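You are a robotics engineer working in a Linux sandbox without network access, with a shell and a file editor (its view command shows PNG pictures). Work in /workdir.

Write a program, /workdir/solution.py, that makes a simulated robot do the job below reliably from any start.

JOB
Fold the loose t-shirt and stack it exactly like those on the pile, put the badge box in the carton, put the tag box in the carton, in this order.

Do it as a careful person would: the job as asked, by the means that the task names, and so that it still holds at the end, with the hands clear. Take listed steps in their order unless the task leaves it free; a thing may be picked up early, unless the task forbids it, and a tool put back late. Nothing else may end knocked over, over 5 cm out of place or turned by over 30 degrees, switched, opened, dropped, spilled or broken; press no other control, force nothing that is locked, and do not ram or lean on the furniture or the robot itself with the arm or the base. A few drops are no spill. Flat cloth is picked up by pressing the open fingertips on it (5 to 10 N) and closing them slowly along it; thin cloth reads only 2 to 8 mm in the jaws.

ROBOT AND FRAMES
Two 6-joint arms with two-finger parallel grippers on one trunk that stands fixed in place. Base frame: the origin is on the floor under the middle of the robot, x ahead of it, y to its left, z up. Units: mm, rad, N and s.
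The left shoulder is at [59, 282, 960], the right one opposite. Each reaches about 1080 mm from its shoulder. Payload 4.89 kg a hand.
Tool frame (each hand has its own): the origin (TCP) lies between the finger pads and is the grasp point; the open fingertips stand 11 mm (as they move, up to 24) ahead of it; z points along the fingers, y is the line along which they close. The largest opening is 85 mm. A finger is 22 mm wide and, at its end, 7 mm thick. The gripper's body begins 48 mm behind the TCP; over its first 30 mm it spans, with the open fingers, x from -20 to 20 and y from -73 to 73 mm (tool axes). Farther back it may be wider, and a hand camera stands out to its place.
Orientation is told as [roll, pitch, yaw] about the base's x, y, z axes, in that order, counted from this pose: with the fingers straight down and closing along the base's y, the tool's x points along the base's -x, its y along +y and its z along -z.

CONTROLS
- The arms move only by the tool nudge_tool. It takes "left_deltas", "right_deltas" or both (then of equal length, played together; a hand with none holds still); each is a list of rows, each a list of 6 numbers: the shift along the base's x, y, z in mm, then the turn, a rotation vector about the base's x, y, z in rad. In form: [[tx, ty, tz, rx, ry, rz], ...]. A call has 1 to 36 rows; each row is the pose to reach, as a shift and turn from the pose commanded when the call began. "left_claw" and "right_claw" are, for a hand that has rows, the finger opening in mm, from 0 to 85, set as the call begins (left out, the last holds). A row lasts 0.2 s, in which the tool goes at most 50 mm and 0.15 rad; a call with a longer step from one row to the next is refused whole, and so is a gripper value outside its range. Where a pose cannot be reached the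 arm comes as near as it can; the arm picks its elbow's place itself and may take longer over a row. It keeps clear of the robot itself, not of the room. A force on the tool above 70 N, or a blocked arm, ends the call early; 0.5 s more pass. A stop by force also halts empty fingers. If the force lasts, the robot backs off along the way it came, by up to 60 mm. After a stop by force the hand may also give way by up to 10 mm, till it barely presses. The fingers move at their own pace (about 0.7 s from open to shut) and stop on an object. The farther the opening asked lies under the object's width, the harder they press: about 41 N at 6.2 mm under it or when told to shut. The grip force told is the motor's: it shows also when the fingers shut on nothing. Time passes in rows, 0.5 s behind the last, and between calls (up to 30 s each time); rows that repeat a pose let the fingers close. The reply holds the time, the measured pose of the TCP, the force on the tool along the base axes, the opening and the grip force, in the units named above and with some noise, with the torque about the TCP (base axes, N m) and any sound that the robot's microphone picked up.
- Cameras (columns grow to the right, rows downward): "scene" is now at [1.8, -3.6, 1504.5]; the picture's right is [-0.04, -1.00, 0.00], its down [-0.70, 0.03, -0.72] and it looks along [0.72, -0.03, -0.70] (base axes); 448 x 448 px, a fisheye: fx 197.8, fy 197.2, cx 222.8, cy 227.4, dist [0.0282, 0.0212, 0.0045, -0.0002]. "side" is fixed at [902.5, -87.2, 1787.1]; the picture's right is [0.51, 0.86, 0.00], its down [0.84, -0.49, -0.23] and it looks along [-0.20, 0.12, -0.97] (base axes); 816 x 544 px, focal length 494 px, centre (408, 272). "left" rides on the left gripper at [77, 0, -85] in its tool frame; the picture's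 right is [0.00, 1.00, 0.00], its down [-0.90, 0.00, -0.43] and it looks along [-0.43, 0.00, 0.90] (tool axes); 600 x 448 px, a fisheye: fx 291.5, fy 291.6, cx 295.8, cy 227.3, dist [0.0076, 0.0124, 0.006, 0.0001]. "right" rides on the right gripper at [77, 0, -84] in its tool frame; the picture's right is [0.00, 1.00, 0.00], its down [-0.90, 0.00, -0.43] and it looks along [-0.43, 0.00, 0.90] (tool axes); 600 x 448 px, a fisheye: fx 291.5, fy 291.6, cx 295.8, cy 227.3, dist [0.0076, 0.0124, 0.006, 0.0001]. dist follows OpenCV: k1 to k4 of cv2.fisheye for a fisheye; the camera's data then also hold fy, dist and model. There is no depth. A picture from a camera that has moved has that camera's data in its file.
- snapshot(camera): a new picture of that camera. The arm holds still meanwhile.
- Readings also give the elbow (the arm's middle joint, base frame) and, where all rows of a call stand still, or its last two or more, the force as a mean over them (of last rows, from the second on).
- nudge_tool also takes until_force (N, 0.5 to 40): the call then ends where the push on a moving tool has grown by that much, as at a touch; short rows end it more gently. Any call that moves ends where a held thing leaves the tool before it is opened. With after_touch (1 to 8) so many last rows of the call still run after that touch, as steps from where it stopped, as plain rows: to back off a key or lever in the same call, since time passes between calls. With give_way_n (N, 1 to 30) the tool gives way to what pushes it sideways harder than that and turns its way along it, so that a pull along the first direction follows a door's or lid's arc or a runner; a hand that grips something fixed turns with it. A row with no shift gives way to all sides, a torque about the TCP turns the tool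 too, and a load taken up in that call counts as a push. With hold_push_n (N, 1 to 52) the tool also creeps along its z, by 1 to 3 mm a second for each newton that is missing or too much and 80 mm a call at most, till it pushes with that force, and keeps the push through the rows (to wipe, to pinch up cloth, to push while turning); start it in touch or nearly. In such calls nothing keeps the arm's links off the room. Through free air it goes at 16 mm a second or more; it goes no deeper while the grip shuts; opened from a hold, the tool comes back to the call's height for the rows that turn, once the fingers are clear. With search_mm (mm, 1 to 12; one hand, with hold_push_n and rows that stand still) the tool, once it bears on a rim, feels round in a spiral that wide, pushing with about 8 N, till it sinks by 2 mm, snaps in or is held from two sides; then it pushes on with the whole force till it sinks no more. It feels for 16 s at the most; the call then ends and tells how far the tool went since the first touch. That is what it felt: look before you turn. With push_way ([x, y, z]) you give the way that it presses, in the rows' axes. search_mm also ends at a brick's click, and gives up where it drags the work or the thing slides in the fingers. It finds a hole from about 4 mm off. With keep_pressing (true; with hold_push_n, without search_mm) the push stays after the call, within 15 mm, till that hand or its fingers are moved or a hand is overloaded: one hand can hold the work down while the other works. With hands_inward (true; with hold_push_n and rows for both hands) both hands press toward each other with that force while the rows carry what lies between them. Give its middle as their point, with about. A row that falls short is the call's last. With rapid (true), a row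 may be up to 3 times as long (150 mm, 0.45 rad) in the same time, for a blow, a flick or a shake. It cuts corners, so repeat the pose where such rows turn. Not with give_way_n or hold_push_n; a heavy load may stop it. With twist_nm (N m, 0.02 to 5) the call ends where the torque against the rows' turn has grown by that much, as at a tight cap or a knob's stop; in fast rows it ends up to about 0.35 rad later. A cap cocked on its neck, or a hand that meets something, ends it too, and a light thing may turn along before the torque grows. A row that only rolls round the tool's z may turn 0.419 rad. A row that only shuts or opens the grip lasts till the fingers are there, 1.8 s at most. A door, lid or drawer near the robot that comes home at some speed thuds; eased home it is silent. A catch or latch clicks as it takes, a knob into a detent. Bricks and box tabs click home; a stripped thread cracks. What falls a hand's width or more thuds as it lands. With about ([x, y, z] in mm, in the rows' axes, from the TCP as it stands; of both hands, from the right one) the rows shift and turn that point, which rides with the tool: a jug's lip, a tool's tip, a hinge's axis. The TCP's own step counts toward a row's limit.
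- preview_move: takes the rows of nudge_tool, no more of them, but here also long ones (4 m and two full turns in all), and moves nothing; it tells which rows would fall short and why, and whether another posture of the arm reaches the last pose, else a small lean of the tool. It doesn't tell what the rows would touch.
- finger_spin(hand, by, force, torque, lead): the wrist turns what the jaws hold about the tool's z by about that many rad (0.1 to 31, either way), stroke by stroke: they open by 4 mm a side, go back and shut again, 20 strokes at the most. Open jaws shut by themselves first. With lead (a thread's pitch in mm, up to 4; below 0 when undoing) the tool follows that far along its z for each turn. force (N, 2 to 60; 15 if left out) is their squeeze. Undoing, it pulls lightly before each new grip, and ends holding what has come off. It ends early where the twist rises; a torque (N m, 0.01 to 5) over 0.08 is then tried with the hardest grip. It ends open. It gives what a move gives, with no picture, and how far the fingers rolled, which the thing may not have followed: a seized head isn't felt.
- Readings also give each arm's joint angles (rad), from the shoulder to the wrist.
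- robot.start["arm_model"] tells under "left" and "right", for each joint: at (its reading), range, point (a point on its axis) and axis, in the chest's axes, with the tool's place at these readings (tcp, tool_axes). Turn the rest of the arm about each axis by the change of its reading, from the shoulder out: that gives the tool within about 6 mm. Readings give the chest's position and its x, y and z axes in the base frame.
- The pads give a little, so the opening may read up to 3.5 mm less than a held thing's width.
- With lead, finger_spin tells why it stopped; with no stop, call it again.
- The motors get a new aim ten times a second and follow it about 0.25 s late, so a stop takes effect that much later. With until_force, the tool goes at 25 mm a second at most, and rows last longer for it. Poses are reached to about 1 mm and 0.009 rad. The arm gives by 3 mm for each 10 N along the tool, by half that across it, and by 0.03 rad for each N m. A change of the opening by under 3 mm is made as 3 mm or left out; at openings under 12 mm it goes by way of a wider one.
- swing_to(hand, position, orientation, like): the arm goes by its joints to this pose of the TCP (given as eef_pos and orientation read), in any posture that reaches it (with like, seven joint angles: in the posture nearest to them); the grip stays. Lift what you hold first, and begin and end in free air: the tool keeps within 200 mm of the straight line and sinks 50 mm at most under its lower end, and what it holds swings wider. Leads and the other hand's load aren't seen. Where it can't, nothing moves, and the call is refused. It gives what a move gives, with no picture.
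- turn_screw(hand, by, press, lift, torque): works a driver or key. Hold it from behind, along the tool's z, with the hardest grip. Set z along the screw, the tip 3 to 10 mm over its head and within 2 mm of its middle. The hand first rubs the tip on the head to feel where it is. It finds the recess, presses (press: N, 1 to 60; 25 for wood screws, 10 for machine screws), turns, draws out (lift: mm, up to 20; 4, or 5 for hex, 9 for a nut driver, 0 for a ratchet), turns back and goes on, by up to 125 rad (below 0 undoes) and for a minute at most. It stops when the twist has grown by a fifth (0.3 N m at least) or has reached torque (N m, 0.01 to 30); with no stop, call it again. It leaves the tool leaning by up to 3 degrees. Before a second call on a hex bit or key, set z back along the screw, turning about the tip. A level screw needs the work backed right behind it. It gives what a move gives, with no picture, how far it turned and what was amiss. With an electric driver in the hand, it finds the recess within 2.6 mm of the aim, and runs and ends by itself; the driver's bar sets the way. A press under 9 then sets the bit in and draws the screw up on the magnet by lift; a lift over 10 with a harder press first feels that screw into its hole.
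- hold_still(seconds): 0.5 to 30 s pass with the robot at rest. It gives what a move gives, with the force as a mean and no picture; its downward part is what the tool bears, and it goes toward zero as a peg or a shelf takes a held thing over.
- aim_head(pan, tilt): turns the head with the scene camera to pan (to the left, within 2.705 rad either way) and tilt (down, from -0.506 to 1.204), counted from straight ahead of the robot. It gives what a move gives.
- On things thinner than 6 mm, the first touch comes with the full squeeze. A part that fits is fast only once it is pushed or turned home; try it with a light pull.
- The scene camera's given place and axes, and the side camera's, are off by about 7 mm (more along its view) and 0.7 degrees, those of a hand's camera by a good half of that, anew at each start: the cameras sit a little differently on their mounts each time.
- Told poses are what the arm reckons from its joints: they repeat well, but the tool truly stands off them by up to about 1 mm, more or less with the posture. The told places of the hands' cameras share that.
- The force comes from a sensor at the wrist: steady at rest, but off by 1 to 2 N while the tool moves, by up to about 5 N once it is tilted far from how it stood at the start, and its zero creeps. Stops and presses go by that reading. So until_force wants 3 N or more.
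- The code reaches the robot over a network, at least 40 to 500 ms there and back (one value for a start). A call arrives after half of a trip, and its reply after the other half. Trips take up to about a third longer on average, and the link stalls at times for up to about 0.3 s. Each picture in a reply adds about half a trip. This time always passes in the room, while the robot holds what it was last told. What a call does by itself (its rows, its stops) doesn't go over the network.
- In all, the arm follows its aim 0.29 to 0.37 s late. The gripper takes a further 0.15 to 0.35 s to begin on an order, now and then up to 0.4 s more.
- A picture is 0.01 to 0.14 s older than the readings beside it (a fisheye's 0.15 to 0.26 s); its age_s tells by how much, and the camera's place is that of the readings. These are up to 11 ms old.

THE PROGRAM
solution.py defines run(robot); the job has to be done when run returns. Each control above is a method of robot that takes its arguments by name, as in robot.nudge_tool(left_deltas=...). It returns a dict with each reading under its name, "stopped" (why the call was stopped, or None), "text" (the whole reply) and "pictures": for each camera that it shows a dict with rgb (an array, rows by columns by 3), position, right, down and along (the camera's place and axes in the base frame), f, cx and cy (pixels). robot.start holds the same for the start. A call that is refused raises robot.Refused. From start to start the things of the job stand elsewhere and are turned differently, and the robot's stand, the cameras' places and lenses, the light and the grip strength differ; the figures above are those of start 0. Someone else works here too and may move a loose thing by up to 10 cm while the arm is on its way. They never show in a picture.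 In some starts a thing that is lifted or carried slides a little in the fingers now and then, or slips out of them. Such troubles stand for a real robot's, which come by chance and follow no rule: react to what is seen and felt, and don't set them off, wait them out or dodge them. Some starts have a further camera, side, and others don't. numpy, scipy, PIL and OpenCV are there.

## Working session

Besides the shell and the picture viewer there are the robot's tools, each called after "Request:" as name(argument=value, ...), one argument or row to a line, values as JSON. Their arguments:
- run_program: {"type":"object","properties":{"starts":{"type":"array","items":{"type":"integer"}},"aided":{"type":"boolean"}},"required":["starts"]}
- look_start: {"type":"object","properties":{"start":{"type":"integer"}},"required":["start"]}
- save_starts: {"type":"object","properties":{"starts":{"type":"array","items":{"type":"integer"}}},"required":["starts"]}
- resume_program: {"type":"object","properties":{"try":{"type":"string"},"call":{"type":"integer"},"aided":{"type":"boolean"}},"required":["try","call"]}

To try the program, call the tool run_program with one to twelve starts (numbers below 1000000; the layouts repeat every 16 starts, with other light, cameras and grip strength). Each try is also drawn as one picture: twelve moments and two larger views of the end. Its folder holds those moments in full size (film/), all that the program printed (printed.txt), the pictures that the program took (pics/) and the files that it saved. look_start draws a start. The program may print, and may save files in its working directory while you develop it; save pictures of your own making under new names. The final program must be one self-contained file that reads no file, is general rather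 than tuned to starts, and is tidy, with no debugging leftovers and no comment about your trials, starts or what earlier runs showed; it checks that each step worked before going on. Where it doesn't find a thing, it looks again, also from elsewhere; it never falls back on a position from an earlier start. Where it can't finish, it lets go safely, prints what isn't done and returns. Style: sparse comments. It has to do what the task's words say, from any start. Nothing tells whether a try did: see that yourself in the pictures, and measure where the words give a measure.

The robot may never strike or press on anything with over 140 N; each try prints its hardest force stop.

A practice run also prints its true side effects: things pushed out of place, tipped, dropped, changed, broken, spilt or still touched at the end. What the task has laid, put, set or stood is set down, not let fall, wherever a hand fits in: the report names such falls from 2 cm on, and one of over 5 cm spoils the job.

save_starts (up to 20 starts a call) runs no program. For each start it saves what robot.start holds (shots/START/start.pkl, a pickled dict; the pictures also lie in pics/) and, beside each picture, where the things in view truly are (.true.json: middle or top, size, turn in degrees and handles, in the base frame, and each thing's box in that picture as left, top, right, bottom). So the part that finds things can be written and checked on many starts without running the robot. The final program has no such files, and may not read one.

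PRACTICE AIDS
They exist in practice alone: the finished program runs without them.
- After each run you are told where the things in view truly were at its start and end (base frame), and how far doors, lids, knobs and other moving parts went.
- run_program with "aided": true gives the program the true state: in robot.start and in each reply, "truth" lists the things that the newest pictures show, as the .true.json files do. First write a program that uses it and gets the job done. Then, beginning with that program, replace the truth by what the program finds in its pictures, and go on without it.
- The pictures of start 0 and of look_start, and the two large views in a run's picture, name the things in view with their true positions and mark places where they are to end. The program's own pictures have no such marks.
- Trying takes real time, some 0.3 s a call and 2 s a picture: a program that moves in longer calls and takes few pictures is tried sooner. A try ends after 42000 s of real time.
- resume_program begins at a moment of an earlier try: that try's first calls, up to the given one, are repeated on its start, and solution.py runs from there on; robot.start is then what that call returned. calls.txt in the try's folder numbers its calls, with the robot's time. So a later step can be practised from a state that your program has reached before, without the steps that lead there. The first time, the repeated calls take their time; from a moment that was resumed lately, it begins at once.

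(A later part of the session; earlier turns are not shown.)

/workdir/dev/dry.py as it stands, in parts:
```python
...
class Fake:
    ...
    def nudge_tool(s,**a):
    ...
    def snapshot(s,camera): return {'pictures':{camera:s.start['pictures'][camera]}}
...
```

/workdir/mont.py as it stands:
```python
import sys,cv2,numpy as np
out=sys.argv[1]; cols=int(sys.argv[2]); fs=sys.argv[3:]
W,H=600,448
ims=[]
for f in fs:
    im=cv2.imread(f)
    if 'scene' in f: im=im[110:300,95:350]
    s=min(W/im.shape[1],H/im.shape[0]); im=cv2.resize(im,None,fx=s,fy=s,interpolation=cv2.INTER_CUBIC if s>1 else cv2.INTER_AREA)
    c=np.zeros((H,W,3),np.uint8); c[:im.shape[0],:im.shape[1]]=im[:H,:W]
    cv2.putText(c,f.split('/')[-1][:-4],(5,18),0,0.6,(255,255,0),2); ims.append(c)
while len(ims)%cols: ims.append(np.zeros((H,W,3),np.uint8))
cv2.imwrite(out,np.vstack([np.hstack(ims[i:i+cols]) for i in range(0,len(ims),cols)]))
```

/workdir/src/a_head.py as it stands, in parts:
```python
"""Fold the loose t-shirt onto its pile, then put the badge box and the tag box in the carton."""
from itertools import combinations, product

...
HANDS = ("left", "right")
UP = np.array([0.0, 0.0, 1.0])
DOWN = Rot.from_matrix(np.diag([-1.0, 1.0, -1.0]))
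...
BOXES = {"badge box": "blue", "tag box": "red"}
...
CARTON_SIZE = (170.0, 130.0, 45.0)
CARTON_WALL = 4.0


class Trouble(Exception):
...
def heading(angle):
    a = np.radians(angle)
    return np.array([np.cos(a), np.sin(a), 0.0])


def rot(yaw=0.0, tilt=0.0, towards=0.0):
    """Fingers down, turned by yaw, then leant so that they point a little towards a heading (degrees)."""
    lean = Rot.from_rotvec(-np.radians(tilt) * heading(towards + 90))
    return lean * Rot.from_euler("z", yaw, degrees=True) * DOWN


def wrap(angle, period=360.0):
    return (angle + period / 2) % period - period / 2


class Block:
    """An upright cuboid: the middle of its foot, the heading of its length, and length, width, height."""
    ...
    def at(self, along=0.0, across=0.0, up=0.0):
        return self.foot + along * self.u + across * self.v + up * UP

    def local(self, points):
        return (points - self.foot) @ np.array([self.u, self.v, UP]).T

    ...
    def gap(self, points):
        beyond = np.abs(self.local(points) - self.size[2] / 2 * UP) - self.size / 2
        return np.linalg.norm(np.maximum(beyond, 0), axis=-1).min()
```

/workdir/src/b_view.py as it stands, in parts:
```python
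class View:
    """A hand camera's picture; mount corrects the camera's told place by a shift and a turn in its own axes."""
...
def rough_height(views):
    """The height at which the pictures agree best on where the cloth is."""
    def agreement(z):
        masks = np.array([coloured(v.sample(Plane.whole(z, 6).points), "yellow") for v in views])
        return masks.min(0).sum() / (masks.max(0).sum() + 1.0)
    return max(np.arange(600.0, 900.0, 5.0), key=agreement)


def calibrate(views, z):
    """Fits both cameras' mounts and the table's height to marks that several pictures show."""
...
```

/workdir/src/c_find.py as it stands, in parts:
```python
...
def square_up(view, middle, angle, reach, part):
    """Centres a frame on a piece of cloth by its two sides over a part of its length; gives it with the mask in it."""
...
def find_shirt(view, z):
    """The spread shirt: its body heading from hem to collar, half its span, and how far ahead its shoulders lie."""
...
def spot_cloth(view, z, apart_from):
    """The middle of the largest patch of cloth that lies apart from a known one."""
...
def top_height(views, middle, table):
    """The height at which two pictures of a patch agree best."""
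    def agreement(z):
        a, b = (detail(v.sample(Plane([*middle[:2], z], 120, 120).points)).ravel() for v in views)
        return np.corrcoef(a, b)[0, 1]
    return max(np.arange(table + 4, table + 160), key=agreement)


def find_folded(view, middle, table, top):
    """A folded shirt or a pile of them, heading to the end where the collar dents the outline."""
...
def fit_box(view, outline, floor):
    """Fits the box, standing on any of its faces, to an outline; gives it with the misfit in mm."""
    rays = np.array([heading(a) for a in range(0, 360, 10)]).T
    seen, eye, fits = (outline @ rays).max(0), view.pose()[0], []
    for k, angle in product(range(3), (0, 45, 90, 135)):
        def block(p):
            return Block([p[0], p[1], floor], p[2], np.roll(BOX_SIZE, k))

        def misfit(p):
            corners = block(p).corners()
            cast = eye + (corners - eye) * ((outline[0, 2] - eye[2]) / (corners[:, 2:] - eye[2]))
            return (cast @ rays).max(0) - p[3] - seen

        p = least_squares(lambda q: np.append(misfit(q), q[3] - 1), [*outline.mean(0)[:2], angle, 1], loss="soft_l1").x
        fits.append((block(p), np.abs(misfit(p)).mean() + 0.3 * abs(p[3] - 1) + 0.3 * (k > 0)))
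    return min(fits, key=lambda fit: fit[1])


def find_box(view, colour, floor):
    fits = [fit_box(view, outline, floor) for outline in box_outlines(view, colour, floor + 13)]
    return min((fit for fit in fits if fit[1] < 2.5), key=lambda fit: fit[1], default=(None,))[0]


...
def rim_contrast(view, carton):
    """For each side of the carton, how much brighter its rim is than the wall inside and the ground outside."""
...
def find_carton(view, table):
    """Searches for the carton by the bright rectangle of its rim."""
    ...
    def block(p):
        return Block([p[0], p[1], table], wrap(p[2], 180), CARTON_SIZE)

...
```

```bash
cd /workdir; sed -i 's/+ 0.3 \* (k > 0)))/+ 0.7 * (k > 0)))/' src/c_find.py
cat > src/d_arms.py <<'E'
class Arms:
    """Moves the hands to poses in the base frame; a pose is a position and a rotation."""

    def __init__(self, robot):
        self.robot, self.last = robot, robot.start
        self.model = robot.start["arm_model"]
        self.chest = np.array(robot.start["chest position"], float)
        self.aim = {hand: self.pose(hand) for hand in HANDS}

    def pose(self, hand):
        return np.array(self.last[hand + "_eef_pos"], float), Rot.from_euler("xyz", self.last[hand + "_orientation"]) * DOWN

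    def opening(self, hand):
        return self.last[hand + "_opening"]

    def squeezes(self, hand):
        return self.last[hand + "_gripper_force"] > 6

    def reaches(self, hand, position, turn, margin=12.0):
        joints, axis = np.array(self.model[hand]["point"]), np.array(self.model[hand]["axis"][1])
        span = sum(np.linalg.norm(np.cross(link, axis)) for link in (joints[3] - joints[1], joints[4] - joints[3]))
        fingers = turn.apply(UP)
        wrist = position - HAND_LENGTH * fingers - self.chest - joints[0]
        aside = np.arcsin(min(1.0, abs((joints[5] - joints[0]) @ axis) / np.hypot(*wrist[:2])))
        normal = heading(np.degrees(np.arctan2(wrist[1], wrist[0]) + (aside if hand == "left" else -aside)) + 90)
        link = np.cross(fingers, normal)
        wrist = wrist - WRIST_LINK * link / np.linalg.norm(link)
        return span - np.linalg.norm(np.cross(wrist, normal)) > margin

    def least_tilt(self, hand, position, yaw, towards, least=0):
        for tilt in range(least, 62, 2):
            if self.reaches(hand, position, rot(yaw, tilt, towards)):
                return tilt
        raise Trouble(f"{np.round(position)} is out of the {hand} hand's reach")

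    def play(self, rows, claws=None, pressing=False, **options):
        """One call; tells whether it ran to its end."""
        for hand, poses in rows.items():
            p0, r0 = self.aim[hand]
            options[hand + "_deltas"] = [[*(p - p0).tolist(), *(r * r0.inv()).as_rotvec().tolist()] for p, r in poses]
            if hand in (claws or {}):
                options[hand + "_claw"] = float(claws[hand])
        self.last = self.robot.nudge_tool(**options)
        arrived = not self.last["stopped"]
        for hand, poses in rows.items():
            miss = np.linalg.norm(self.pose(hand)[0] - poses[-1][0])
            lost_aim = self.last["stopped"] or "hold_push_n" in options or (miss > 2 and not pressing)
            self.aim[hand] = self.pose(hand) if lost_aim else poses[-1]
            arrived = arrived and miss < 18
        return arrived

    def follow(self, ways, step=45.0, rest=0, **options):
        """Leads hands together through their poses; a rotation of None keeps the one before."""
        rows = {hand: [self.aim[hand]] for hand in ways}
        for goals in zip(*ways.values()):
            legs = []
            for row, (p, r) in zip(rows.values(), goals):
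                p0, r0 = row[-1]
                legs.append((row, p0, r0, p - p0, np.zeros(3) if r is None else (r * r0.inv()).as_rotvec()))
            count = max(max(np.linalg.norm(leg[3]) / step, np.linalg.norm(leg[4]) / 0.14, 0.5) for leg in legs)
            for row, p0, r0, shift, turn in legs:
                row += [(p0 + t * shift, Rot.from_rotvec(t * turn) * r0) for t in np.linspace(0, 1, int(np.ceil(count)) + 1)[1:]]
        rows = {hand: row[1:] + row[-1:] * rest for hand, row in rows.items()}
        total = len(next(iter(rows.values())))
        return all(self.play({hand: row[i:i + 36] for hand, row in rows.items()}, **options) for i in range(0, total, 36))

    def move(self, ways, **options):
        if not self.follow(ways, **options):
            raise Trouble(f"a move ended early ({self.last['stopped'] or 'out of reach'})")

    def shifted(self, hand, shift):
        return self.aim[hand][0] + shift, None

    def touch_down(self, hand, depth, force=4.0):
        """Lowers a hand till it meets something, by depth at the most."""
        self.follow({hand: [self.shifted(hand, -depth * UP)]}, step=5, until_force=force)
        return bool(self.last["stopped"])

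    def set_claws(self, claws, rows=1, **options):
        self.play({hand: [self.aim[hand]] * rows for hand in claws}, claws, pressing=True, **options)

    def rise(self, z, hands=HANDS):
        for hand in hands:
            if self.aim[hand][0][2] < z - 5:
                self.follow({hand: [self.shifted(hand, (z - self.aim[hand][0][2]) * UP)]})


E
python - <<'E'
s=open('/workdir/src/a_head.py').read()
s=s.replace('CARTON_WALL = 4.0\n','CARTON_WALL = 4.0\nHAND_LENGTH, WRIST_LINK, FINGERTIP = 242.0, 100.0, 24.0\n')
open('/workdir/src/a_head.py','w').write(s)
E
cat > src/e_job.py <<'E'
class Bench:
    """The hands, their cameras and what is known of the table."""

    LOOKOUTS = ({"left": ([700, 230, 1130], rot(0, 15)), "right": ([700, -60, 1130], rot(0, 15))},
                {"left": ([830, 500, 1060], rot(0, 5)), "right": ([830, -270, 1050], rot(0, 5))},
                {"left": ([800, 300, 1060], rot(-90)), "right": ([800, -100, 1060], rot(90))})
    PARKS = {"left": ([640, 340, 1030], rot()), "right": ([640, -260, 1030], rot())}

    def __init__(self, robot):
        self.robot, self.arms = robot, Arms(robot)
        self.mounts = {hand: np.zeros(6) for hand in HANDS}
        self.table, self.things = None, {}

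    def look(self, hand):
        return View(hand, self.robot.snapshot(camera=hand)["pictures"][hand], self.mounts)

    def look_down(self, hand, point, height, yaw):
        """Looks at a point from about straight above."""
        position = np.array([*point[:2], self.table + height]) + 60 * heading(yaw)
        turn = rot(yaw, self.arms.least_tilt(hand, position, yaw, 0), 0)
        self.arms.move({hand: [(position, turn)]}, rest=2)
        return self.look(hand)

    def clear(self):
        self.arms.rise(900 if self.table is None else self.table + 170)

    def park(self, *hands):
        self.arms.rise(self.table + 170, hands)
        self.arms.move({hand: [self.PARKS[hand]] for hand in hands}, claws=dict.fromkeys(hands, 85))

    def survey(self):
        self.clear()
        for poses in self.LOOKOUTS:
            self.arms.move({hand: [pose] for hand, pose in poses.items()}, rest=2)
            yield from (self.look(hand) for hand in HANDS)

    def search(self, name, finder, views=()):
        """Tries the given views, then looks over the whole table."""
        for view in chain(views, self.survey()):
            found = finder(view)
            if found is not None:
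                return found
        raise Trouble(f"the {name} was not found")


def pinch(bench, grips, opening):
    """Presses open fingertips on the cloth and shuts them along it; gives the height of each touch."""
    arms = bench.arms
    for _ in range(3):
        arms.move({h: [(p + 85 * UP, r), (p + 38 * UP, r)] for h, (p, r) in grips.items()}, claws=dict.fromkeys(grips, opening))
        touched = [arms.touch_down(hand, 40) for hand in grips]
        heights = {hand: arms.pose(hand)[0][2] for hand in grips}
        if all(touched):
            arms.set_claws(dict.fromkeys(grips, 0), rows=2, hold_push_n=PINCH_FORCE)
            if all(1.5 < arms.opening(hand) < 15 for hand in grips):
                return heights
            arms.set_claws(dict.fromkeys(grips, opening), hold_push_n=PINCH_FORCE)
    raise Trouble("the fingers did not get hold of the cloth")


def fold_sides(bench, views):
    """Lifts the shirt by one fold line and lays it down in a Z, so that both sides end up beneath its front."""
    arms = bench.arms
    sights = [s for s in (find_shirt(view, bench.table) for view in views[:2]) if s]
    sights = sights or [bench.search("loose t-shirt", lambda view: find_shirt(view, bench.table), views[2:])]
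    bodies, spans, shoulders = zip(*sights)
    angle = bodies[0].angle + np.mean([wrap(b.angle - bodies[0].angle) for b in bodies])
    body = Block(np.mean([b.foot for b in bodies], 0), angle, np.mean([b.size for b in bodies], 0))
    along = {"left": np.mean(shoulders) - 25, "right": 25 - body.size[0] / 2}
    line = {"left": SHOULDER_FOLD * body.size[1], "right": HEM_FOLD * body.size[1]}
    hang = {"left": line["left"] + np.mean(spans) + 20, "right": line["left"] + np.mean(spans) + 5}
    low = arms.least_tilt("left", body.at(along["left"], line["left"], 85), angle, angle, 24)
    tilts = {"left": np.array([low + 4, low + 18, low + 18, low + 10, low + 2]), "right": np.zeros(5)}
    heights = pinch(bench, {"left": (body.at(along["left"], line["left"]), rot(angle, low, angle)),
                            "right": (body.at(along["right"], line["right"]), rot(angle))}, 40)
    bench.table = body.foot[2] = heights["right"] - FINGERTIP - 1

    def ways(stations):
        return {h: [(body.at(along[h] - 4, across, up), rot(angle, tilts[h][k], angle)) for across, up, k in stations(line[h], hang[h])]
                for h in HANDS}

    arms.move(ways(lambda d, top: [(d, 100, 0), (0.5 * d + 42, top, 1), (10 - d, 2 * d + 30, 2), (-d, 2 * d + 25, 2)]), step=28)
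    arms.move(ways(lambda d, top: [(4, d + 30, 3), (d - 4, 36, 4)]), step=20)
    arms.move(ways(lambda d, top: [(d - 4, 36, 4)] * 2 + [(d + 19, 48, 4), (d + 29, 100, 4)]), step=15, claws=dict.fromkeys(HANDS, 20))
    return body


def measure_pile(bench, middle):
    views = [bench.look_down("left", middle + [0, side, 0], 290, -90) for side in (-110, 0)]
    return find_folded(views[1], middle, bench.table, top_height(views, middle, bench.table))


def stack(bench, body):
    """Pinches up the middle of the strip, so that it hangs in half, and lays it on the pile with the collar on top."""
    arms = bench.arms
    arms.move({"left": [(body.at(-30, 12, 255), rot(body.angle - 90))], "right": [Bench.PARKS["right"]]}, claws=dict.fromkeys(HANDS, 85), rest=2)
    view = bench.look("left")
    strip = (square_up(view, body.at(0, 12, 6), body.angle, 300, (0.1, 0.8)) or [None])[0]
    if strip is None or not 0.4 < strip.size[1] / body.size[1] < 0.62 or abs(strip.size[0] - body.size[0]) > 60:
        raise Trouble("the sides did not fold under")
    pile = measure_pile(bench, bench.search("pile", lambda v: spot_cloth(v, bench.table + 25, strip), [view]))
    if pile is None:
        pile = measure_pile(bench, bench.search("pile", lambda v: spot_cloth(v, bench.table + 25, strip)))
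    if pile is None or abs(wrap(pile.angle)) > 60:
        raise Trouble("the pile's outline is unclear or turned out of reach")
    strip.foot[2] = bench.table
    grip = strip.at(-HALF_FOLD_BIAS, PINCH_ASIDE), rot(strip.angle - 90)
    hang, top = strip.size[0] / 2 + HALF_FOLD_BIAS + 6, pile.size[2] + 10
    first, last = pile.at(pile.size[0] / 2 + 17, 4, top + hang), pile.at(RIDGE - pile.size[0] / 2, 2, top + 30)
    yaw = pile.angle - 90
    tilt = arms.least_tilt("left", first, yaw, pile.angle)
    arms.move({"left": [(grip[0] + 200 * UP, grip[1])]})
    pinch(bench, {"left": grip}, MIDDLE_OPENING)
    arms.move({"left": [(grip[0] + (top + hang + 5) * UP, None)]}, step=30, rest=1)
    arms.move({"left": [(first, rot(yaw, tilt, pile.angle))]}, step=35, rest=2)
    if arms.opening("left") < 1.5:
        raise Trouble("the shirt slipped from the fingers")
    first = first - 22 * UP - 6 * pile.u
    way = [(first + f * (last - first), rot(yaw, tilt + (50 - tilt) * f ** 2, pile.angle)) for f in np.linspace(0, 1, 17)]
    arms.move({"left": way}, step=40)
    arms.move({"left": [(last + back * pile.u + up * UP, None) for back, up in ((0, 0), (0, 0), (-30, 15), (-50, 70), (-50, 150))]},
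              step=20, claws={"left": 25})
    return pile


def check_stack(bench, pile):
    """Gives what is amiss with the new top of the pile, if anything."""
    bench.arms.set_claws({"left": 85})
    new = measure_pile(bench, pile.foot)
    if new is None or new.size[2] < pile.size[2] + 10:
        raise Trouble("the shirt does not lie on the pile")
    bench.things["pile"] = Block(new.foot, new.angle, new.size + 10)
    edges = np.abs(pile.local(new.foot)[:2]) + np.abs(new.size - pile.size)[:2] / 2
    if edges.max() > 25 or abs(wrap(new.angle - pile.angle)) > 12:
        return "the folded shirt is not square with the pile"
    return None


def hand_hull(position, turn, opening):
    """Points on the fingers, the gripper's body and the camera."""
    half = opening / 2
    profile = np.linspace([half + 7, 20], [half + 12, -8], 4).tolist() + np.linspace([half + 22, -22], [73, -50], 3).tolist() + [[73, -78]]
    points = [(x, side * y, z) for y, z in profile for x in (-13, 0, 13) for side in (-1, 1)]
    return position + turn.apply(points + list(product((55, 77, 99), (-22, 0, 22), (-65,))))


def walls(carton):
    length, width, height = carton.size
    return [Block(carton.at(s * (length - CARTON_WALL) / 2), carton.angle, [CARTON_WALL, width, height]) for s in (-1, 1)] + \
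           [Block(carton.at(0, s * (width - CARTON_WALL) / 2), carton.angle, [length, CARTON_WALL, height]) for s in (-1, 1)]


def inside(box, carton):
    return np.all(np.abs(carton.local(box.corners())[:, :2]) < carton.size[:2] / 2 + 4)


class Grip:
    """A hold on a box from above, across its width, leant about the line along which the fingers close."""

    def __init__(self, hand, box, quarter, tilt):
        self.hand, self.quarter, self.tilt = hand, quarter, tilt
        self.yaw = wrap(box.angle + 90 * quarter)
        self.size = box.size[[1, 0, 2]] if quarter % 2 else box.size
        self.offset = np.array([0.0, 0.0, max(FINGERTIP + 5, box.size[2] - 4)])

    def pose(self, foot, yaw, up=0.0):
        return Block(foot, yaw, self.size).at(*self.offset) + up * UP, rot(yaw, self.tilt, yaw)


class Packer:
    """Puts boxes in the carton; what only the left hand reaches is first brought to a free spot for the right."""

    def __init__(self, bench, relay):
        self.bench, self.arms, self.things, self.relay = bench, bench.arms, bench.things, relay
        self.carton = None

    def obstacles(self, name):
        return walls(self.carton) + [block for other, block in self.things.items() if other != name]

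    def room(self, name, grip, foot, yaw, extra):
        """The clearance of hand and box at a place; None where the arm does not get there."""
        poses = [grip.pose(foot, yaw, up) for up in (0, HOVER)]
        if abs(yaw) > 130 or not all(self.arms.reaches(grip.hand, *pose) for pose in poses):
            return None
        points = hand_hull(*poses[0], grip.size[1] + extra)
        return min(block.gap(points) for block in self.obstacles(name))

    def slot(self, name, grip):
        """The best place in the carton for this hold: merit, foot and yaw. The first box leaves the near end free."""
        alone = not any(inside(box, self.carton) for other, box in self.things.items() if other in BOXES and other != name)
        options = []
        for along, across, quarter in product(range(6 if alone else -54, 55, 6), (0, -18, 18), (0, -1, 1)):
            foot, yaw = self.carton.at(along, across, CARTON_WALL), self.carton.angle + 90 * quarter
            room = self.room(name, grip, foot, yaw, 16)
            if room is not None:
                corners = Block(foot, yaw, grip.size).corners()
                points = (corners[:, None] + corners[None]).reshape(-1, 3) / 2
                free = (self.carton.size[:2] / 2 - CARTON_WALL - np.abs(self.carton.local(corners)[:, :2])).min()
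                room = min(room + 4, free, *(block.gap(points) for block in self.obstacles(name)), 20)
                if room > 6:
                    options.append((room + 0.03 * along - 0.05 * abs(across) - 0.01 * abs(yaw - grip.yaw), foot, yaw))
        return max(options, key=lambda option: option[0], default=None)

    def spot(self, name, grip):
        """A place on the bare table from where the right hand can take the box."""
        for yaw, shift in product((0, -45, 45, -90, 90), (0, 70, -70)):
            foot = self.relay + [0, shift, 0]
            if (self.room(name, grip, foot, yaw, 24) or 0) > 20:
                return 20.0, foot, yaw
        return None

    def choose(self, name, box):
        for hand, target in (("right", self.slot), ("left", self.spot), ("right", self.spot)):
            options = []
            for quarter, tilt in product(range(4), (0, 12, 24, 34)):
                grip = Grip(hand, box, quarter, tilt)
                room = self.room(name, grip, box.foot, grip.yaw, 24)
                place = target(name, grip) if room is not None and room > 2 else None
                if place:
                    options.append((min(room, 20) + place[0] - 0.15 * tilt - 0.01 * abs(grip.yaw), grip))
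            if options:
                return max(options, key=lambda option: option[0])[1], target
        raise Trouble(f"the {name} or the carton is out of reach")

    def locate(self, name, views=()):
        self.things[name] = self.bench.search(name, lambda view: find_box(view, BOXES[name], self.bench.table), views)
        return self.things[name]

    def locate_carton(self):
        """Looks at the carton from above; gives that view."""
        bench = self.bench
        for _ in range(3):
            if self.carton is None:
                self.carton = bench.search("carton", lambda view: find_carton(view, bench.table))
                bench.park("left")
            bench.arms.rise(bench.table + 170, ["right"])
            view = bench.look_down("right", self.carton.foot, 220, 0)
            self.carton = find_carton(view, bench.table)
            if self.carton is not None:
                return view
        raise Trouble("the carton was not found")

    def take(self, name, grip):
        """Comes down on the box, looking again on the way, and grips it lightly; False if it is not there."""
        arms, hand, box = self.arms, grip.hand, self.things[name]
        opening = min(85, grip.size[1] + 24)
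        position, turn = grip.pose(box.foot, grip.yaw, HOVER)
        arms.rise(position[2] - 20, [hand])
        for up in (HOVER, box.size[2] + 8):
            if not arms.follow({hand: [grip.pose(box.foot, grip.yaw, up)]}, claws={hand: opening}, rest=2):
                return False
            seen = find_box(self.bench.look(hand), BOXES[name], self.bench.table)
            if seen is None:
                return False
            turned = wrap(seen.angle - box.angle, 180)
            moved = np.linalg.norm(seen.foot - box.foot) > 15 or abs(turned) > 15 or seen.size[2] != box.size[2]
            self.things[name] = box = seen
            if moved:
                return False
            grip.yaw += turned
        arms.move({hand: [grip.pose(box.foot, grip.yaw, up)]})
        if arms.touch_down(hand, up):
            return False
        for under in (3, 6):
            arms.set_claws({hand: grip.size[1] - under}, rows=2)
            if arms.squeezes(hand):
                return abs(arms.opening(hand) - grip.size[1]) < 7
        return False

    def bring(self, name, grip, target):
        """Carries the box low over what is in the way and sets it down; False if it was lost on the way."""
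        arms, bench, hand = self.arms, self.bench, grip.hand
        start = self.things[name].foot
        for _ in range(3):
            place = target(name, grip) or self.spot(name, grip)
            if place is None:
                break
            _, foot, yaw = place
            track = np.linspace(start, foot, 30) + 10 * UP
            tops = [block.size[2] for block in self.obstacles(name) if block.gap(track) < 60]
            up = max(tops, default=0) + 20 - (foot[2] - bench.table)
            position, turn = grip.pose(foot, yaw, up)
            lift = arms.shifted(hand, (position[2] - arms.aim[hand][0][2]) * UP)
            arms.follow({hand: [lift, (position, turn)]}, step=30, rest=2)
            if not arms.squeezes(hand):
                return False
            start = foot
            if np.linalg.norm(arms.pose(hand)[0] - position) > 8:
                continue
            if target == self.slot and np.sort(rim_contrast(bench.look(hand), self.carton))[-2] < 0.08:
                self.carton = self.carton_from_aside(grip, foot, yaw)
                continue
            arms.touch_down(hand, up + 8, 3.5)
            if not arms.squeezes(hand):
                return False
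            if arms.pose(hand)[0][2] - (position[2] - up) < 16:
                self.things[name] = Block(foot, yaw, grip.size)
                return True
            arms.rise(position[2], [hand])
            self.carton = self.carton_from_aside(grip, foot, yaw)
        raise Trouble(f"no way was found to set the {name} down")

    def carton_from_aside(self, grip, foot, yaw):
        """Finds the carton again while a box is in the hand."""
        for shift in ([0, 0, 90], [-40, 130, 90], [-40, -90, 120]):
            self.arms.follow({grip.hand: [grip.pose(foot + shift, yaw, 60)]}, step=30, rest=2)
            carton = find_carton(self.bench.look(grip.hand), self.bench.table)
            if carton is not None:
                return carton
        raise Trouble("the carton was lost from sight")

    def let_go(self, grip):
        hand = grip.hand
        self.arms.set_claws({hand: min(85, max(self.arms.opening(hand), grip.size[1]) + 16)}, rows=2)
        self.arms.rise(self.bench.table + HOVER + 30, [hand])

    def pack(self, name):
        views = [self.locate_carton()]
        for _ in range(12):
            box = self.locate(name, views)
            if inside(box, self.carton):
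                if inside(self.locate(name, [self.locate_carton()]), self.carton):
                    return
                box = self.things[name]
            grip, target = self.choose(name, box)
            self.bench.park(HANDS[grip.hand == "left"])
            if self.take(name, grip):
                self.bring(name, grip, target)
            self.let_go(grip)
            self.arms.set_claws({grip.hand: 85})
            views = [self.bench.look(grip.hand)]
        raise Trouble(f"the {name} could not be put in the carton")


def let_go_safely(bench):
    """Sets down whatever is still held, opens the fingers and lifts the hands clear."""
    arms = bench.arms
    for hand in HANDS:
        if arms.squeezes(hand) and arms.opening(hand) > 1.5 and bench.table is not None:
            arms.touch_down(hand, max(5, arms.pose(hand)[0][2] - bench.table - FINGERTIP))
        arms.set_claws({hand: min(85, arms.opening(hand) + 20)}, rows=2)
    bench.clear()


def run(robot):
    bench = Bench(robot)
    steps = ["fold and stack the t-shirt"] + [f"put the {name} in the carton" for name in BOXES]
    try:
        views = list(bench.survey())
        bench.table = calibrate(views, rough_height(views[:2]))
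        body = fold_sides(bench, views)
        flaw = check_stack(bench, stack(bench, body))
        if flaw:
            print(flaw)
        steps.pop(0)
        packer = Packer(bench, body.at(-110, -50))
        for name in BOXES:
            packer.pack(name)
            steps.pop(0)
        bench.park(*HANDS)
    except (Trouble, robot.Refused) as trouble:
        print(f"stopped: {trouble}; not done: {', '.join(steps) or 'parking the hands'}")
        let_go_safely(bench)
E
python - <<'E'
s=open('/workdir/src/a_head.py').read()
s=s.replace('import combinations, product','import chain, combinations, product')
s=s.replace('24.0\n','''24.0
HOVER = 90.0
SHOULDER_FOLD, HEM_FOLD = 0.272, 0.215
HALF_FOLD_BIAS, PINCH_ASIDE, RIDGE = 22.0, 0.0, 15.0
PINCH_FORCE, MIDDLE_OPENING = 8.0, 85.0
''',1)
open('/workdir/src/a_head.py','w').write(s)
E
cat > dev/log.py <<'E'


# ---- dev only
import time, sys
T0 = time.time()
def note(*a):
    with open("log.txt", "a") as f:
        print(*a, file=f)
Block.__repr__ = lambda b: f"B({np.round(b.foot, 1).tolist()},{b.angle:.1f},{np.round(b.size, 1).tolist()})"
Grip.__repr__ = lambda g: f"G({g.hand},q{g.quarter},t{g.tilt},yaw{g.yaw:.0f},w{g.size[1]})"
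_play = Arms.play
def play(self, rows, claws=None, **o):
    ok = _play(self, rows, claws, **o); r = self.last
    f = sys._getframe(1)
    while f.f_code.co_name in ("follow", "move", "<genexpr>"): f = f.f_back
    note(f"[{r['time_s']:6.1f} {time.time() - T0:5.0f}] {f.f_code.co_name[:10]:10s}", *(f"{h[0]}:{np.round(self.pose(h)[0], 1).tolist()} F{r[h + '_contact_force']} o{r[h + '_opening']} g{r[h + '_gripper_force']}" for h in rows), "" if ok else "!", (r["stopped"] or "")[:110])
    return ok
Arms.play = play
def traced(name, fn):
    def g(*a, **k):
        out = fn(*a, **k)
        o = out[0] if name in ("square_up", "choose") and out else out
        note("   >", name, o)
        return out
    return g
for n in ("calibrate", "find_shirt", "find_folded", "find_box", "find_carton", "spot_cloth", "square_up", "check_stack"):
    globals()[n] = traced(n, globals()[n])
for n in ("choose", "take", "bring"):
    setattr(Packer, n, traced(n, getattr(Packer, n)))
E
cat > dev/boxes_only.py <<'E'


def run(robot):
    bench = Bench(robot)
    try:
        views = list(bench.survey())
        bench.table = calibrate(views, rough_height(views[:2]))
        bench.table = 745.0
        m = bench.search("pile", lambda v: spot_cloth(v, 770, Block([830, 98, 745], 0, [450, 400, 5])), views[2:3])
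        bench.things["pile"] = Block([*m[:2], 745], 0, [240, 200, 90])
        packer = Packer(bench, np.array([700, -170, 745.0]))
        packer.pack("badge box")
        packer.relay = np.array([720, 48, 747.0])
        packer.pack("tag box")
        bench.park(*HANDS)
    except (Trouble, robot.Refused) as trouble:
        print("stopped", trouble)
        let_go_safely(bench)
E
cat > build.sh <<'E'
#!/bin/bash
# build.sh [dev patches...]
cd /workdir; cat src/*.py > solution.py
for p in "$@"; do cat dev/$p.py >> solution.py; done
python -m py_compile solution.py
E
chmod +x build.sh; ./build.sh log boxes_only; python -m pyflakes solution.py 2>&1 | head
```

```text
python3.13: No module named pyflakes
```

```bash
cd /workdir; sed -i 's/packer.relay = np.array(\[720, 48, 747.0\])/packer.relay = np.array([690, -150, 745.0])/' dev/boxes_only.py; ./build.sh log boxes_only
```

```text
(no output)
```

Request:
run_program(
  starts=[16,17,18,20,21,29],
  aided=true,
)

```text
start 16: the program ran to its end; ended at 64 s after 40 calls; force stops 0; side effects: none; picture: runs/009_start16/film.png
truly, at the start (base frame, mm): yellow t-shirt middle [841.0, 99.0, 747.0], its own corners (two of the hem, then the upper outer ends) [[610.0, 265.0, 747.0], [610.0, -68.0, 747.0], [956.0, -154.0, 748.0], [956.0, 351.0, 748.0]], the middle of its top edge [1044.0, 99.0, 747.0], 100% lying open; badge box middle [781.0, -135.0, 758.0], turned -101.0 degrees; order carton top [955.0, -259.0, 749.0], turned -74.0 degrees; tag box middle [714.0, 332.0, 758.0], turned -65.0 degrees; folded yellow t-shirt middle [769.0, 498.0, 776.0], turned -104.0 degrees; folded yellow t-shirt middle [767.0, 500.0, 755.0], turned -107.0 degrees; carton middle [955.0, -259.0,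 767.0], turned -74.0 degrees
truly, at the end (base frame, mm): yellow t-shirt middle [841.0, 99.0, 747.0], its own corners (two of the hem, then the upper outer ends) [[610.0, 265.0, 747.0], [610.0, -68.0, 747.0], [956.0, -154.0, 748.0], [956.0, 351.0, 748.0]], the middle of its top edge [1044.0, 99.0, 747.0], 100% lying open; badge box middle [987.0, -248.0, 762.0], turned -165.0 degrees; order carton top [956.0, -259.0, 749.0], turned -74.0 degrees; tag box middle [714.0, 332.0, 758.0], turned -65.0 degrees; carton middle [956.0, -259.0, 767.0], turned -74.0 degrees; folded yellow t-shirt middle [769.0, 498.0, 776.0], turned -104.0 degrees; folded yellow t-shirt middle [767.0, 500.0, 755.0], turned -107.0 degrees
stopped no way was found to set the badge box down

start 17: the program ran to its end; ended at 104 s after 67 calls; force stops 0; side effects: none; picture: runs/009_start17/film.png
truly, at the start (base frame, mm): yellow t-shirt middle [841.0, 99.0, 747.0], its own corners (two of the hem, then the upper outer ends) [[610.0, 265.0, 747.0], [610.0, -68.0, 747.0], [956.0, -154.0, 748.0], [956.0, 351.0, 748.0]], the middle of its top edge [1044.0, 99.0, 747.0], 100% lying open; badge box middle [713.0, -109.0, 758.0], turned -100.0 degrees; order carton top [953.0, -320.0, 749.0], turned -97.0 degrees; tag box middle [694.0, 301.0, 758.0], turned -111.0 degrees
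truly, at the end (base frame, mm): yellow t-shirt middle [841.0, 99.0, 747.0], its own corners (two of the hem, then the upper outer ends) [[610.0, 265.0, 747.0], [610.0, -68.0, 747.0], [956.0, -154.0, 748.0], [956.0, 351.0, 748.0]], the middle of its top edge [1044.0, 99.0, 747.0], 100% lying open; badge box middle [964.0, -322.0, 762.0], turned -97.0 degrees; order carton top [953.0, -320.0, 749.0], turned -97.0 degrees; tag box middle [911.0, -314.0, 762.0], turned 173.0 degrees; folded yellow t-shirt middle [912.0, 499.0, 776.0], turned -106.0 degrees; folded yellow t-shirt middle [910.0, 502.0, 755.0], turned -108.0 degrees; carton middle [953.0, -320.0, 767.0], turned -97.0 degrees

start 18: the program ran to its end; ended at 147 s after 78 calls; force stops 0; side effects: none; picture: runs/009_start18/film.png
truly, at the start (base frame, mm): yellow t-shirt middle [841.0, 99.0, 747.0], its own corners (two of the hem, then the upper outer ends) [[610.0, 265.0, 747.0], [610.0, -68.0, 747.0], [956.0, -154.0, 748.0], [956.0, 351.0, 748.0]], the middle of its top edge [1044.0, 99.0, 747.0], 100% lying open; badge box middle [679.0, -129.0, 758.0], turned -78.0 degrees; order carton top [959.0, -283.0, 749.0], turned -119.0 degrees; tag box middle [778.0, 381.0, 758.0], turned -79.0 degrees; carton middle [959.0, -283.0, 767.0], turned -119.0 degrees
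truly, at the end (base frame, mm): yellow t-shirt middle [841.0, 99.0, 747.0], its own corners (two of the hem, then the upper outer ends) [[610.0, 265.0, 747.0], [610.0, -68.0, 747.0], [956.0, -154.0, 748.0], [956.0, 351.0, 748.0]], the middle of its top edge [1044.0, 99.0, 747.0], 100% lying open; badge box middle [966.0, -283.0, 762.0], turned -29.0 degrees; order carton top [960.0, -283.0, 749.0], turned -119.0 degrees; tag box middle [918.0, -257.0, 762.0], turned -119.0 degrees; carton middle [960.0, -283.0, 767.0], turned -119.0 degrees; folded yellow t-shirt middle [964.0, 514.0, 776.0], turned -88.0 degrees

start 20: the program ran to its end; ended at 143 s after 72 calls; force stops 0; side effects: none; picture: runs/009_start20/film.png
truly, at the start (base frame, mm): yellow t-shirt middle [841.0, 99.0, 747.0], its own corners (two of the hem, then the upper outer ends) [[610.0, 265.0, 747.0], [610.0, -68.0, 747.0], [956.0, -154.0, 748.0], [956.0, 351.0, 748.0]], the middle of its top edge [1044.0, 99.0, 747.0], 100% lying open; badge box middle [725.0, -143.0, 758.0], turned -99.0 degrees; order carton top [892.0, -336.0, 749.0], turned -60.0 degrees; tag box middle [824.0, 316.0, 758.0], turned -97.0 degrees; folded yellow t-shirt middle [774.0, 520.0, 776.0], turned -101.0 degrees; folded yellow t-shirt middle [772.0, 519.0, 755.0], turned -103.0 degrees
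truly, at the end (base frame, mm): yellow t-shirt middle [841.0, 99.0, 747.0], its own corners (two of the hem, then the upper outer ends) [[610.0, 265.0, 747.0], [610.0, -68.0, 747.0], [956.0, -154.0, 748.0], [956.0, 351.0, 748.0]], the middle of its top edge [1044.0, 99.0, 747.0], 100% lying open; badge box middle [903.0, -327.0, 762.0], turned -150.0 degrees; order carton top [892.0, -336.0, 749.0], turned -60.0 degrees; tag box middle [851.0, -357.0, 762.0], turned -61.0 degrees; folded yellow t-shirt middle [774.0, 520.0, 776.0], turned -101.0 degrees; folded yellow t-shirt middle [772.0, 519.0, 755.0], turned -103.0 degrees; carton middle [892.0, -336.0, 767.0], turned -60.0 degrees

start 21: the program ran to its end; ended at 123 s after 102 calls; force stops 0; side effects: none; picture: runs/009_start21/film.png
truly, at the start (base frame, mm): yellow t-shirt middle [841.0, 99.0, 747.0], its own corners (two of the hem, then the upper outer ends) [[610.0, 265.0, 747.0], [610.0, -68.0, 747.0], [956.0, -154.0, 748.0], [956.0, 351.0, 748.0]], the middle of its top edge [1044.0, 99.0, 747.0], 100% lying open; badge box middle [807.0, -151.0, 758.0], turned -84.0 degrees; order carton top [954.0, -313.0, 749.0], turned -110.0 degrees; tag box middle [722.0, 304.0, 758.0], turned -60.0 degrees; folded yellow t-shirt middle [770.0, 505.0, 776.0], turned -69.0 degrees; folded yellow t-shirt middle [768.0, 510.0, 755.0], turned -72.0 degrees
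truly, at the end (base frame, mm): yellow t-shirt middle [841.0, 99.0, 747.0], its own corners (two of the hem, then the upper outer ends) [[610.0, 265.0, 747.0], [610.0, -68.0, 747.0], [956.0, -154.0, 748.0], [956.0, 351.0, 748.0]], the middle of its top edge [1044.0, 99.0, 747.0], 100% lying open; badge box middle [955.0, -332.0, 762.0], turned -19.0 degrees; order carton top [954.0, -313.0, 749.0], turned -110.0 degrees; tag box middle [722.0, 304.0, 758.0], turned -60.0 degrees; folded yellow t-shirt middle [770.0, 505.0, 776.0], turned -69.0 degrees; folded yellow t-shirt middle [768.0, 510.0, 755.0], turned -72.0 degrees
stopped the tag box could not be put in the carton

start 29: the program ran to its end; ended at 112 s after 64 calls; force stops 0; side effects: none; picture: runs/009_start29/film.png
truly, at the start (base frame, mm): yellow t-shirt middle [841.0, 99.0, 747.0], its own corners (two of the hem, then the upper outer ends) [[610.0, 265.0, 747.0], [610.0, -68.0, 747.0], [956.0, -154.0, 748.0], [956.0, 351.0, 748.0]], the middle of its top edge [1044.0, 99.0, 747.0], 100% lying open; badge box middle [823.0, -151.0, 758.0], turned -59.0 degrees; order carton top [875.0, -328.0, 749.0], turned -104.0 degrees; tag box middle [744.0, 316.0, 758.0], turned -100.0 degrees; carton middle [875.0, -328.0, 767.0], turned -104.0 degrees
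truly, at the end (base frame, mm): yellow t-shirt middle [841.0, 99.0, 747.0], its own corners (two of the hem, then the upper outer ends) [[610.0, 265.0, 747.0], [610.0, -68.0, 747.0], [956.0, -154.0, 748.0], [956.0, 351.0, 748.0]], the middle of its top edge [1044.0, 99.0, 747.0], 100% lying open; badge box middle [876.0, -324.0, 762.0], turned -13.0 degrees; order carton top [865.0, -325.0, 749.0], turned -103.0 degrees; tag box middle [814.0, -308.0, 762.0], turned -104.0 degrees; carton middle [865.0, -325.0, 767.0], turned -103.0 degrees; folded yellow t-shirt middle [851.0, 489.0, 776.0], turned -94.0 degrees; folded yellow t-shirt middle [849.0, 488.0, 755.0], turned -97.0 degrees
stopped no way was found to set the tag box down
```

```bash
cd /workdir; cut -c1-190 runs/009_start16/log.txt | sed -n 4,60p; echo; cut -c1-170 runs/009_start29/log.txt | tail -22; echo; cut -c1-170 runs/009_start21/log.txt | tail -22
```

```text
   > calibrate 744.4779649289557
   > spot_cloth [766.28295898 496.84484863 770.        ]
[  14.1    39] survey     l:[699.5, 230.5, 1130.2] F[-0.2, 0.3, -0.2] o85.3 g0.1 r:[700.2, -60.1, 1130.1] F[-0.9, -0.7, 0.3] o85.3 g0.1  
   > find_carton B([951.1, -254.8, 745.0],16.3,[170.0, 130.0, 45.0])
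[  16.8    46] park       l:[639.7, 340.7, 1029.9] F[0.1, -0.2, 0.2] o85.3 g0.0  
[  19.8    51] look_down  r:[1011.6, -254.9, 964.9] F[-1.7, 0.1, 0.6] o85.3 g0.1  
   > find_carton B([953.2, -257.7, 745.0],15.2,[170.0, 130.0, 45.0])
   > find_box None
[  24.0    64] survey     l:[699.4, 230.0, 1129.8] F[-0.6, 0.6, -0.4] o85.3 g0.0 r:[700.0, -60.4, 1130.3] F[-0.7, -0.5, 0.6] o85.3 g0.0  
   > find_box B([781.0, -134.6, 745.0],76.8,[52.0, 38.0, 26.0])
   > choose G(right,q0,t12,yaw77,w38.0)
[  26.1    70] park       l:[639.7, 340.4, 1030.0] F[0.0, -0.1, -0.2] o85.3 g0.0  
[  29.2    76] take       r:[781.0, -134.2, 864.1] F[-0.3, 0.0, 0.6] o62.4 g0.0  
   > find_box B([779.5, -136.4, 745.0],78.6,[52.0, 38.0, 26.0])
[  31.0    81] take       r:[779.4, -136.1, 808.1] F[-0.2, -0.4, 0.6] o62.0 g0.0  
   > find_box B([778.8, -138.1, 745.0],78.5,[52.0, 38.0, 26.0])
[  32.2    84] take       r:[778.8, -138.1, 808.8] F[0.0, -0.1, 0.3] o62.4 g0.1  
[  34.3    88] touch_down r:[779.0, -137.6, 774.4] F[-0.1, -0.3, 0.7] o62.0 g0.1  
[  36.1    93] set_claws  r:[779.0, -137.6, 774.5] F[-0.3, -0.2, 0.8] o37.7 g8.0  
   > take True
[  39.5   104] bring      r:[987.8, -248.2, 839.2] F[-0.9, -0.1, 0.2] o37.7 g7.7  
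[  41.4   110] carton_fro r:[988.0, -248.0, 927.7] F[-0.9, -0.6, -0.5] o37.7 g7.5  
   > find_carton B([950.0, -258.5, 745.0],15.3,[170.0, 130.0, 45.0])
[  44.6   120] bring      r:[984.7, -248.7, 838.8] F[-0.5, -0.5, 0.8] o37.7 g7.3  
[  46.5   127] carton_fro r:[984.3, -248.4, 927.9] F[-0.9, -0.4, -0.5] o37.7 g7.5  
   > find_carton B([949.0, -258.6, 745.0],15.2,[170.0, 130.0, 45.0])
[  49.5   138] bring      r:[983.5, -248.7, 838.9] F[-0.7, -0.4, 0.4] o37.7 g7.9  
[  51.4   146] carton_fro r:[984.0, -248.7, 927.8] F[-1.1, -0.5, -0.3] o37.7 g7.8  
   > find_carton B([949.2, -258.7, 745.0],15.3,[170.0, 130.0, 45.0])
[  53.6   155] set_claws  l:[639.8, 340.4, 1029.9] F[-0.4, -0.3, -0.2] o85.3 g0.0  
[  60.7   173] touch_down r:[984.1, -248.8, 778.1] F[-0.4, -0.3, 1.9] o37.7 g7.7 ! stopped in row 32 (right hand): the force on the tool changed by as much as was asked; the commanded pose n
[  62.3   177] set_claws  r:[984.0, -248.8, 778.0] F[-0.6, -0.5, 1.0] o58.0 g0.1  
[  63.9   181] rise       r:[983.5, -249.2, 914.6] F[-0.6, -0.2, 0.3] o58.0 g0.1  

   > find_box B([744.1, 313.7, 745.0],79.3,[52.0, 38.0, 26.0])
[  68.9   177] take       r:[744.1, 313.7, 808.3] F[-1.0, 0.4, 0.3] o61.9 g0.0  
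[  71.1   182] touch_down r:[744.2, 313.7, 774.9] F[-1.5, 0.6, 0.3] o61.9 g0.2  
[  72.8   187] set_claws  r:[744.2, 313.6, 775.0] F[-1.4, 0.7, 1.0] o37.4 g8.5  
   > take True
[  79.1   206] bring      r:[818.0, -332.4, 839.4] F[-1.2, 0.6, 0.1] o37.4 g9.1  
[  81.3   214] carton_fro r:[817.5, -332.4, 928.6] F[-1.4, 0.6, -0.8] o37.4 g8.9  
   > find_carton B([873.4, -327.8, 745.0],-13.7,[170.0, 130.0, 45.0])
[  85.1   226] bring      r:[820.3, -315.8, 839.6] F[-1.3, 0.2, 0.0] o37.4 g9.1  
[  88.0   235] touch_down r:[820.5, -315.6, 808.3] F[-1.1, 0.5, 0.9] o37.4 g8.7 ! stopped in row 9 (right hand): the force on the tool changed by as much as was asked; th
[  89.0   238] rise       r:[820.6, -315.6, 838.7] F[-0.9, 0.7, 0.3] o37.4 g9.3  
[  90.9   242] carton_fro r:[821.1, -314.8, 927.7] F[-1.7, 0.4, -0.4] o37.4 g9.1  
   > find_carton B([873.2, -327.2, 745.0],-14.1,[170.0, 130.0, 45.0])
[  94.4   254] bring      r:[821.2, -313.7, 839.0] F[-0.8, 0.5, 0.3] o37.4 g9.3  
[  97.2   263] touch_down r:[821.6, -313.9, 808.1] F[-1.1, 0.8, 1.0] o37.4 g8.7 ! stopped in row 8 (right hand): the force on the tool changed by as much as was asked; th
[  98.3   266] rise       r:[821.4, -313.8, 838.4] F[-0.8, 0.5, -0.5] o37.4 g9.1  
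[ 100.2   271] carton_fro r:[820.8, -313.6, 928.3] F[-1.2, 0.6, -0.1] o37.4 g9.1  
   > find_carton B([873.7, -326.6, 745.0],-14.3,[170.0, 130.0, 45.0])
[ 102.8   279] set_claws  l:[640.3, 340.3, 1030.0] F[0.4, 0.0, -1.0] o85.3 g0.0  
[ 108.9   294] touch_down r:[820.3, -313.8, 808.3] F[-1.0, 0.8, 1.2] o37.4 g9.2 ! stopped in row 26 (right hand): the force on the tool changed by as much as was asked; t
[ 110.5   298] set_claws  r:[820.3, -313.8, 808.3] F[-1.2, 0.4, 0.5] o58.0 g0.0  
[ 112.0   301] rise       r:[820.3, -314.0, 914.8] F[-0.9, 1.2, 0.1] o58.0 g0.0  

[ 106.3   262] park       l:[639.3, 340.0, 1029.8] F[-0.4, 0.4, -0.2] o85.2 g0.0  
[ 107.8   265] take       r:[720.2, 257.1, 898.5] F[0.5, 0.8, 0.4] o76.3 g0.1 ! 
   > take False
[ 109.1   267] set_claws  r:[720.2, 257.1, 898.5] F[0.1, 0.9, 0.6] o85.2 g0.1  
[ 110.0   269] set_claws  r:[720.2, 257.1, 898.5] F[0.3, 0.8, 0.3] o85.2 g0.1  
   > find_box B([722.6, 305.5, 745.0],118.8,[52.0, 38.0, 26.0])
   > choose G(right,q3,t24,yaw29,w52.0)
[ 111.2   272] park       l:[639.3, 340.0, 1029.8] F[-0.4, -0.1, -0.1] o85.2 g0.1  
[ 112.7   275] take       r:[720.2, 257.1, 898.5] F[0.2, 0.7, 0.5] o76.3 g0.0 ! 
   > take False
[ 114.2   278] set_claws  r:[720.2, 257.1, 898.5] F[0.5, 0.8, 0.4] o85.2 g0.0  
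[ 115.0   280] set_claws  r:[720.2, 257.1, 898.5] F[0.4, 0.8, 0.5] o85.2 g0.0  
   > find_box B([722.6, 305.4, 745.0],118.4,[52.0, 38.0, 26.0])
   > choose G(right,q3,t24,yaw28,w52.0)
[ 116.2   284] park       l:[639.3, 340.0, 1029.8] F[-0.1, 0.3, -0.1] o85.2 g0.1  
[ 117.7   286] take       r:[720.2, 257.1, 898.5] F[0.6, 0.6, 0.5] o76.3 g0.1 ! 
   > take False
[ 119.2   289] set_claws  r:[720.2, 257.1, 898.5] F[0.4, 0.8, 0.4] o85.2 g0.1  
[ 120.1   291] set_claws  r:[720.2, 257.1, 898.5] F[0.5, 0.9, 0.3] o85.2 g0.0  
[ 121.2   294] set_claws  l:[639.3, 340.0, 1029.8] F[0.0, 0.0, 0.1] o85.2 g0.1  
[ 122.3   297] set_claws  r:[720.2, 257.1, 898.5] F[0.4, 0.6, 0.3] o85.2 g0.1  
[ 123.2   298] rise       r:[719.9, 257.3, 915.3] F[0.1, 1.0, 0.2] o85.2 g0.1  
```

```bash
cd /workdir; grep -h -B1 "> take True" runs/009_*/log.txt | grep set_claws | cut -c1-100; grep -h "choose" runs/009_*/log.txt | uniq | head -30; ls runs/009_start29/pics | grep png | tail -12;  ls runs/009_start16/pics | grep png | tail -8; tail -3 runs/009_start21/calls.txt | cut -c1-300; sed -n 36,44p runs/009_start21/log.txt | cut -c1-200
```

```text
[  36.1    93] set_claws  r:[779.0, -137.6, 774.5] F[-0.3, -0.2, 0.8] o37.7 g8.0  
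[  36.4    91] set_claws  r:[713.7, -110.0, 774.1] F[-0.2, 0.2, 0.4] o37.7 g11.0  
[  75.9   197] set_claws  r:[693.4, 301.4, 773.8] F[-0.3, 0.5, 1.3] o37.7 g8.7  
[  43.6   103] set_claws  r:[678.7, -128.7, 774.1] F[0.1, 1.4, 1.4] o51.7 g6.7  
[  85.5   207] set_claws  l:[776.7, 381.4, 774.2] F[0.1, 0.4, 1.1] o51.7 g6.9  
[ 115.8   272] set_claws  r:[690.0, -148.6, 774.4] F[0.8, 0.1, 0.9] o51.7 g7.1  
[  45.5   110] set_claws  r:[725.0, -140.8, 774.4] F[0.7, 0.9, 0.8] o51.6 g6.8  
[  88.1   215] set_claws  l:[824.6, 315.6, 773.6] F[0.5, -0.1, 1.1] o52.1 g7.8  
[ 119.0   283] set_claws  r:[688.6, -147.5, 774.6] F[0.0, 0.4, 0.9] o51.6 g8.4  
[  36.3    95] set_claws  r:[807.6, -150.3, 774.3] F[0.0, 0.3, 0.5] o51.6 g11.7  
[  35.4    90] set_claws  r:[820.6, -152.2, 774.1] F[-0.5, -0.1, 0.7] o51.8 g9.1  
[  72.8   187] set_claws  r:[744.2, 313.6, 775.0] F[-1.4, 0.7, 1.0] o37.4 g8.5  
   > choose G(right,q0,t12,yaw77,w38.0)
   > choose G(right,q0,t12,yaw78,w38.0)
   > choose G(right,q0,t24,yaw72,w38.0)
   > choose G(right,q3,t12,yaw9,w52.0)
   > choose G(left,q3,t0,yaw11,w52.0)
   > choose G(right,q3,t0,yaw0,w52.0)
   > choose G(right,q3,t0,yaw-12,w52.0)
   > choose G(left,q3,t0,yaw-5,w52.0)
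   > choose G(right,q3,t0,yaw0,w52.0)
   > choose G(right,q3,t0,yaw4,w52.0)
   > choose G(right,q3,t24,yaw28,w52.0)
   > choose G(right,q3,t24,yaw29,w52.0)
   > choose G(right,q3,t24,yaw30,w52.0)
   > choose G(right,q3,t24,yaw29,w52.0)
   > choose G(right,q3,t24,yaw28,w52.0)
   > choose G(right,q3,t0,yaw32,w52.0)
   > choose G(right,q0,t34,yaw82,w38.0)
037_right.png
041_right.png
043_right.png
046_left.png
050_right.png
052_right.png
059_right.png
061_right.png
064_right.png
069_right.png
071_right.png
076_right.png
023_right.png
025_right.png
032_right.png
034_right.png
037_right.png
039_right.png
041_right.png
044_right.png
100 121.2 s nudge_tool
101 122.3 s nudge_tool
102 123.2 s nudge_tool
[  54.1   141] look_down  r:[1013.6, -312.1, 965.0] F[0.1, 0.9, 0.6] o85.2 g0.0  
   > find_carton B([954.1, -312.2, 745.0],-19.3,[170.0, 130.0, 45.0])
   > find_box None
[  58.3   153] survey     l:[699.6, 229.8, 1129.9] F[-0.4, -0.1, -0.9] o85.2 g0.0 r:[699.6, -59.9, 1129.5] F[-0.1, 0.9, 0.6] o85.2 g0.0  
   > find_box B([723.3, 304.8, 745.0],118.1,[52.0, 38.0, 26.0])
   > choose G(right,q3,t24,yaw28,w52.0)
[  60.1   158] park       l:[638.9, 340.0, 1030.1] F[-0.5, 0.4, 0.0] o85.2 g0.1  
[  62.8   163] take       r:[720.2, 257.5, 899.0] F[0.5, 0.8, 0.7] o76.3 g0.0 ! 
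   > take False
```

```bash
cd /workdir; P=runs/009_start29/pics; Q=runs/009_start16/pics; python mont.py /tmp/a.png 3 $Q/023_right.png $Q/025_right.png $Q/032_right.png $P/061_right.png $P/064_right.png $P/069_right.png $P/071_right.png $P/076_right.png $(ls runs/009_start20/pics/*right.png | tail -3 | head -1); ls runs/009_start29/film
```

```text
00_0s.png
01_11s.png
02_16s.png
03_28s.png
04_39s.png
05_52s.png
06_60s.png
07_71s.png
08_85s.png
09_97s.png
10_103s.png
11_112s.png
```

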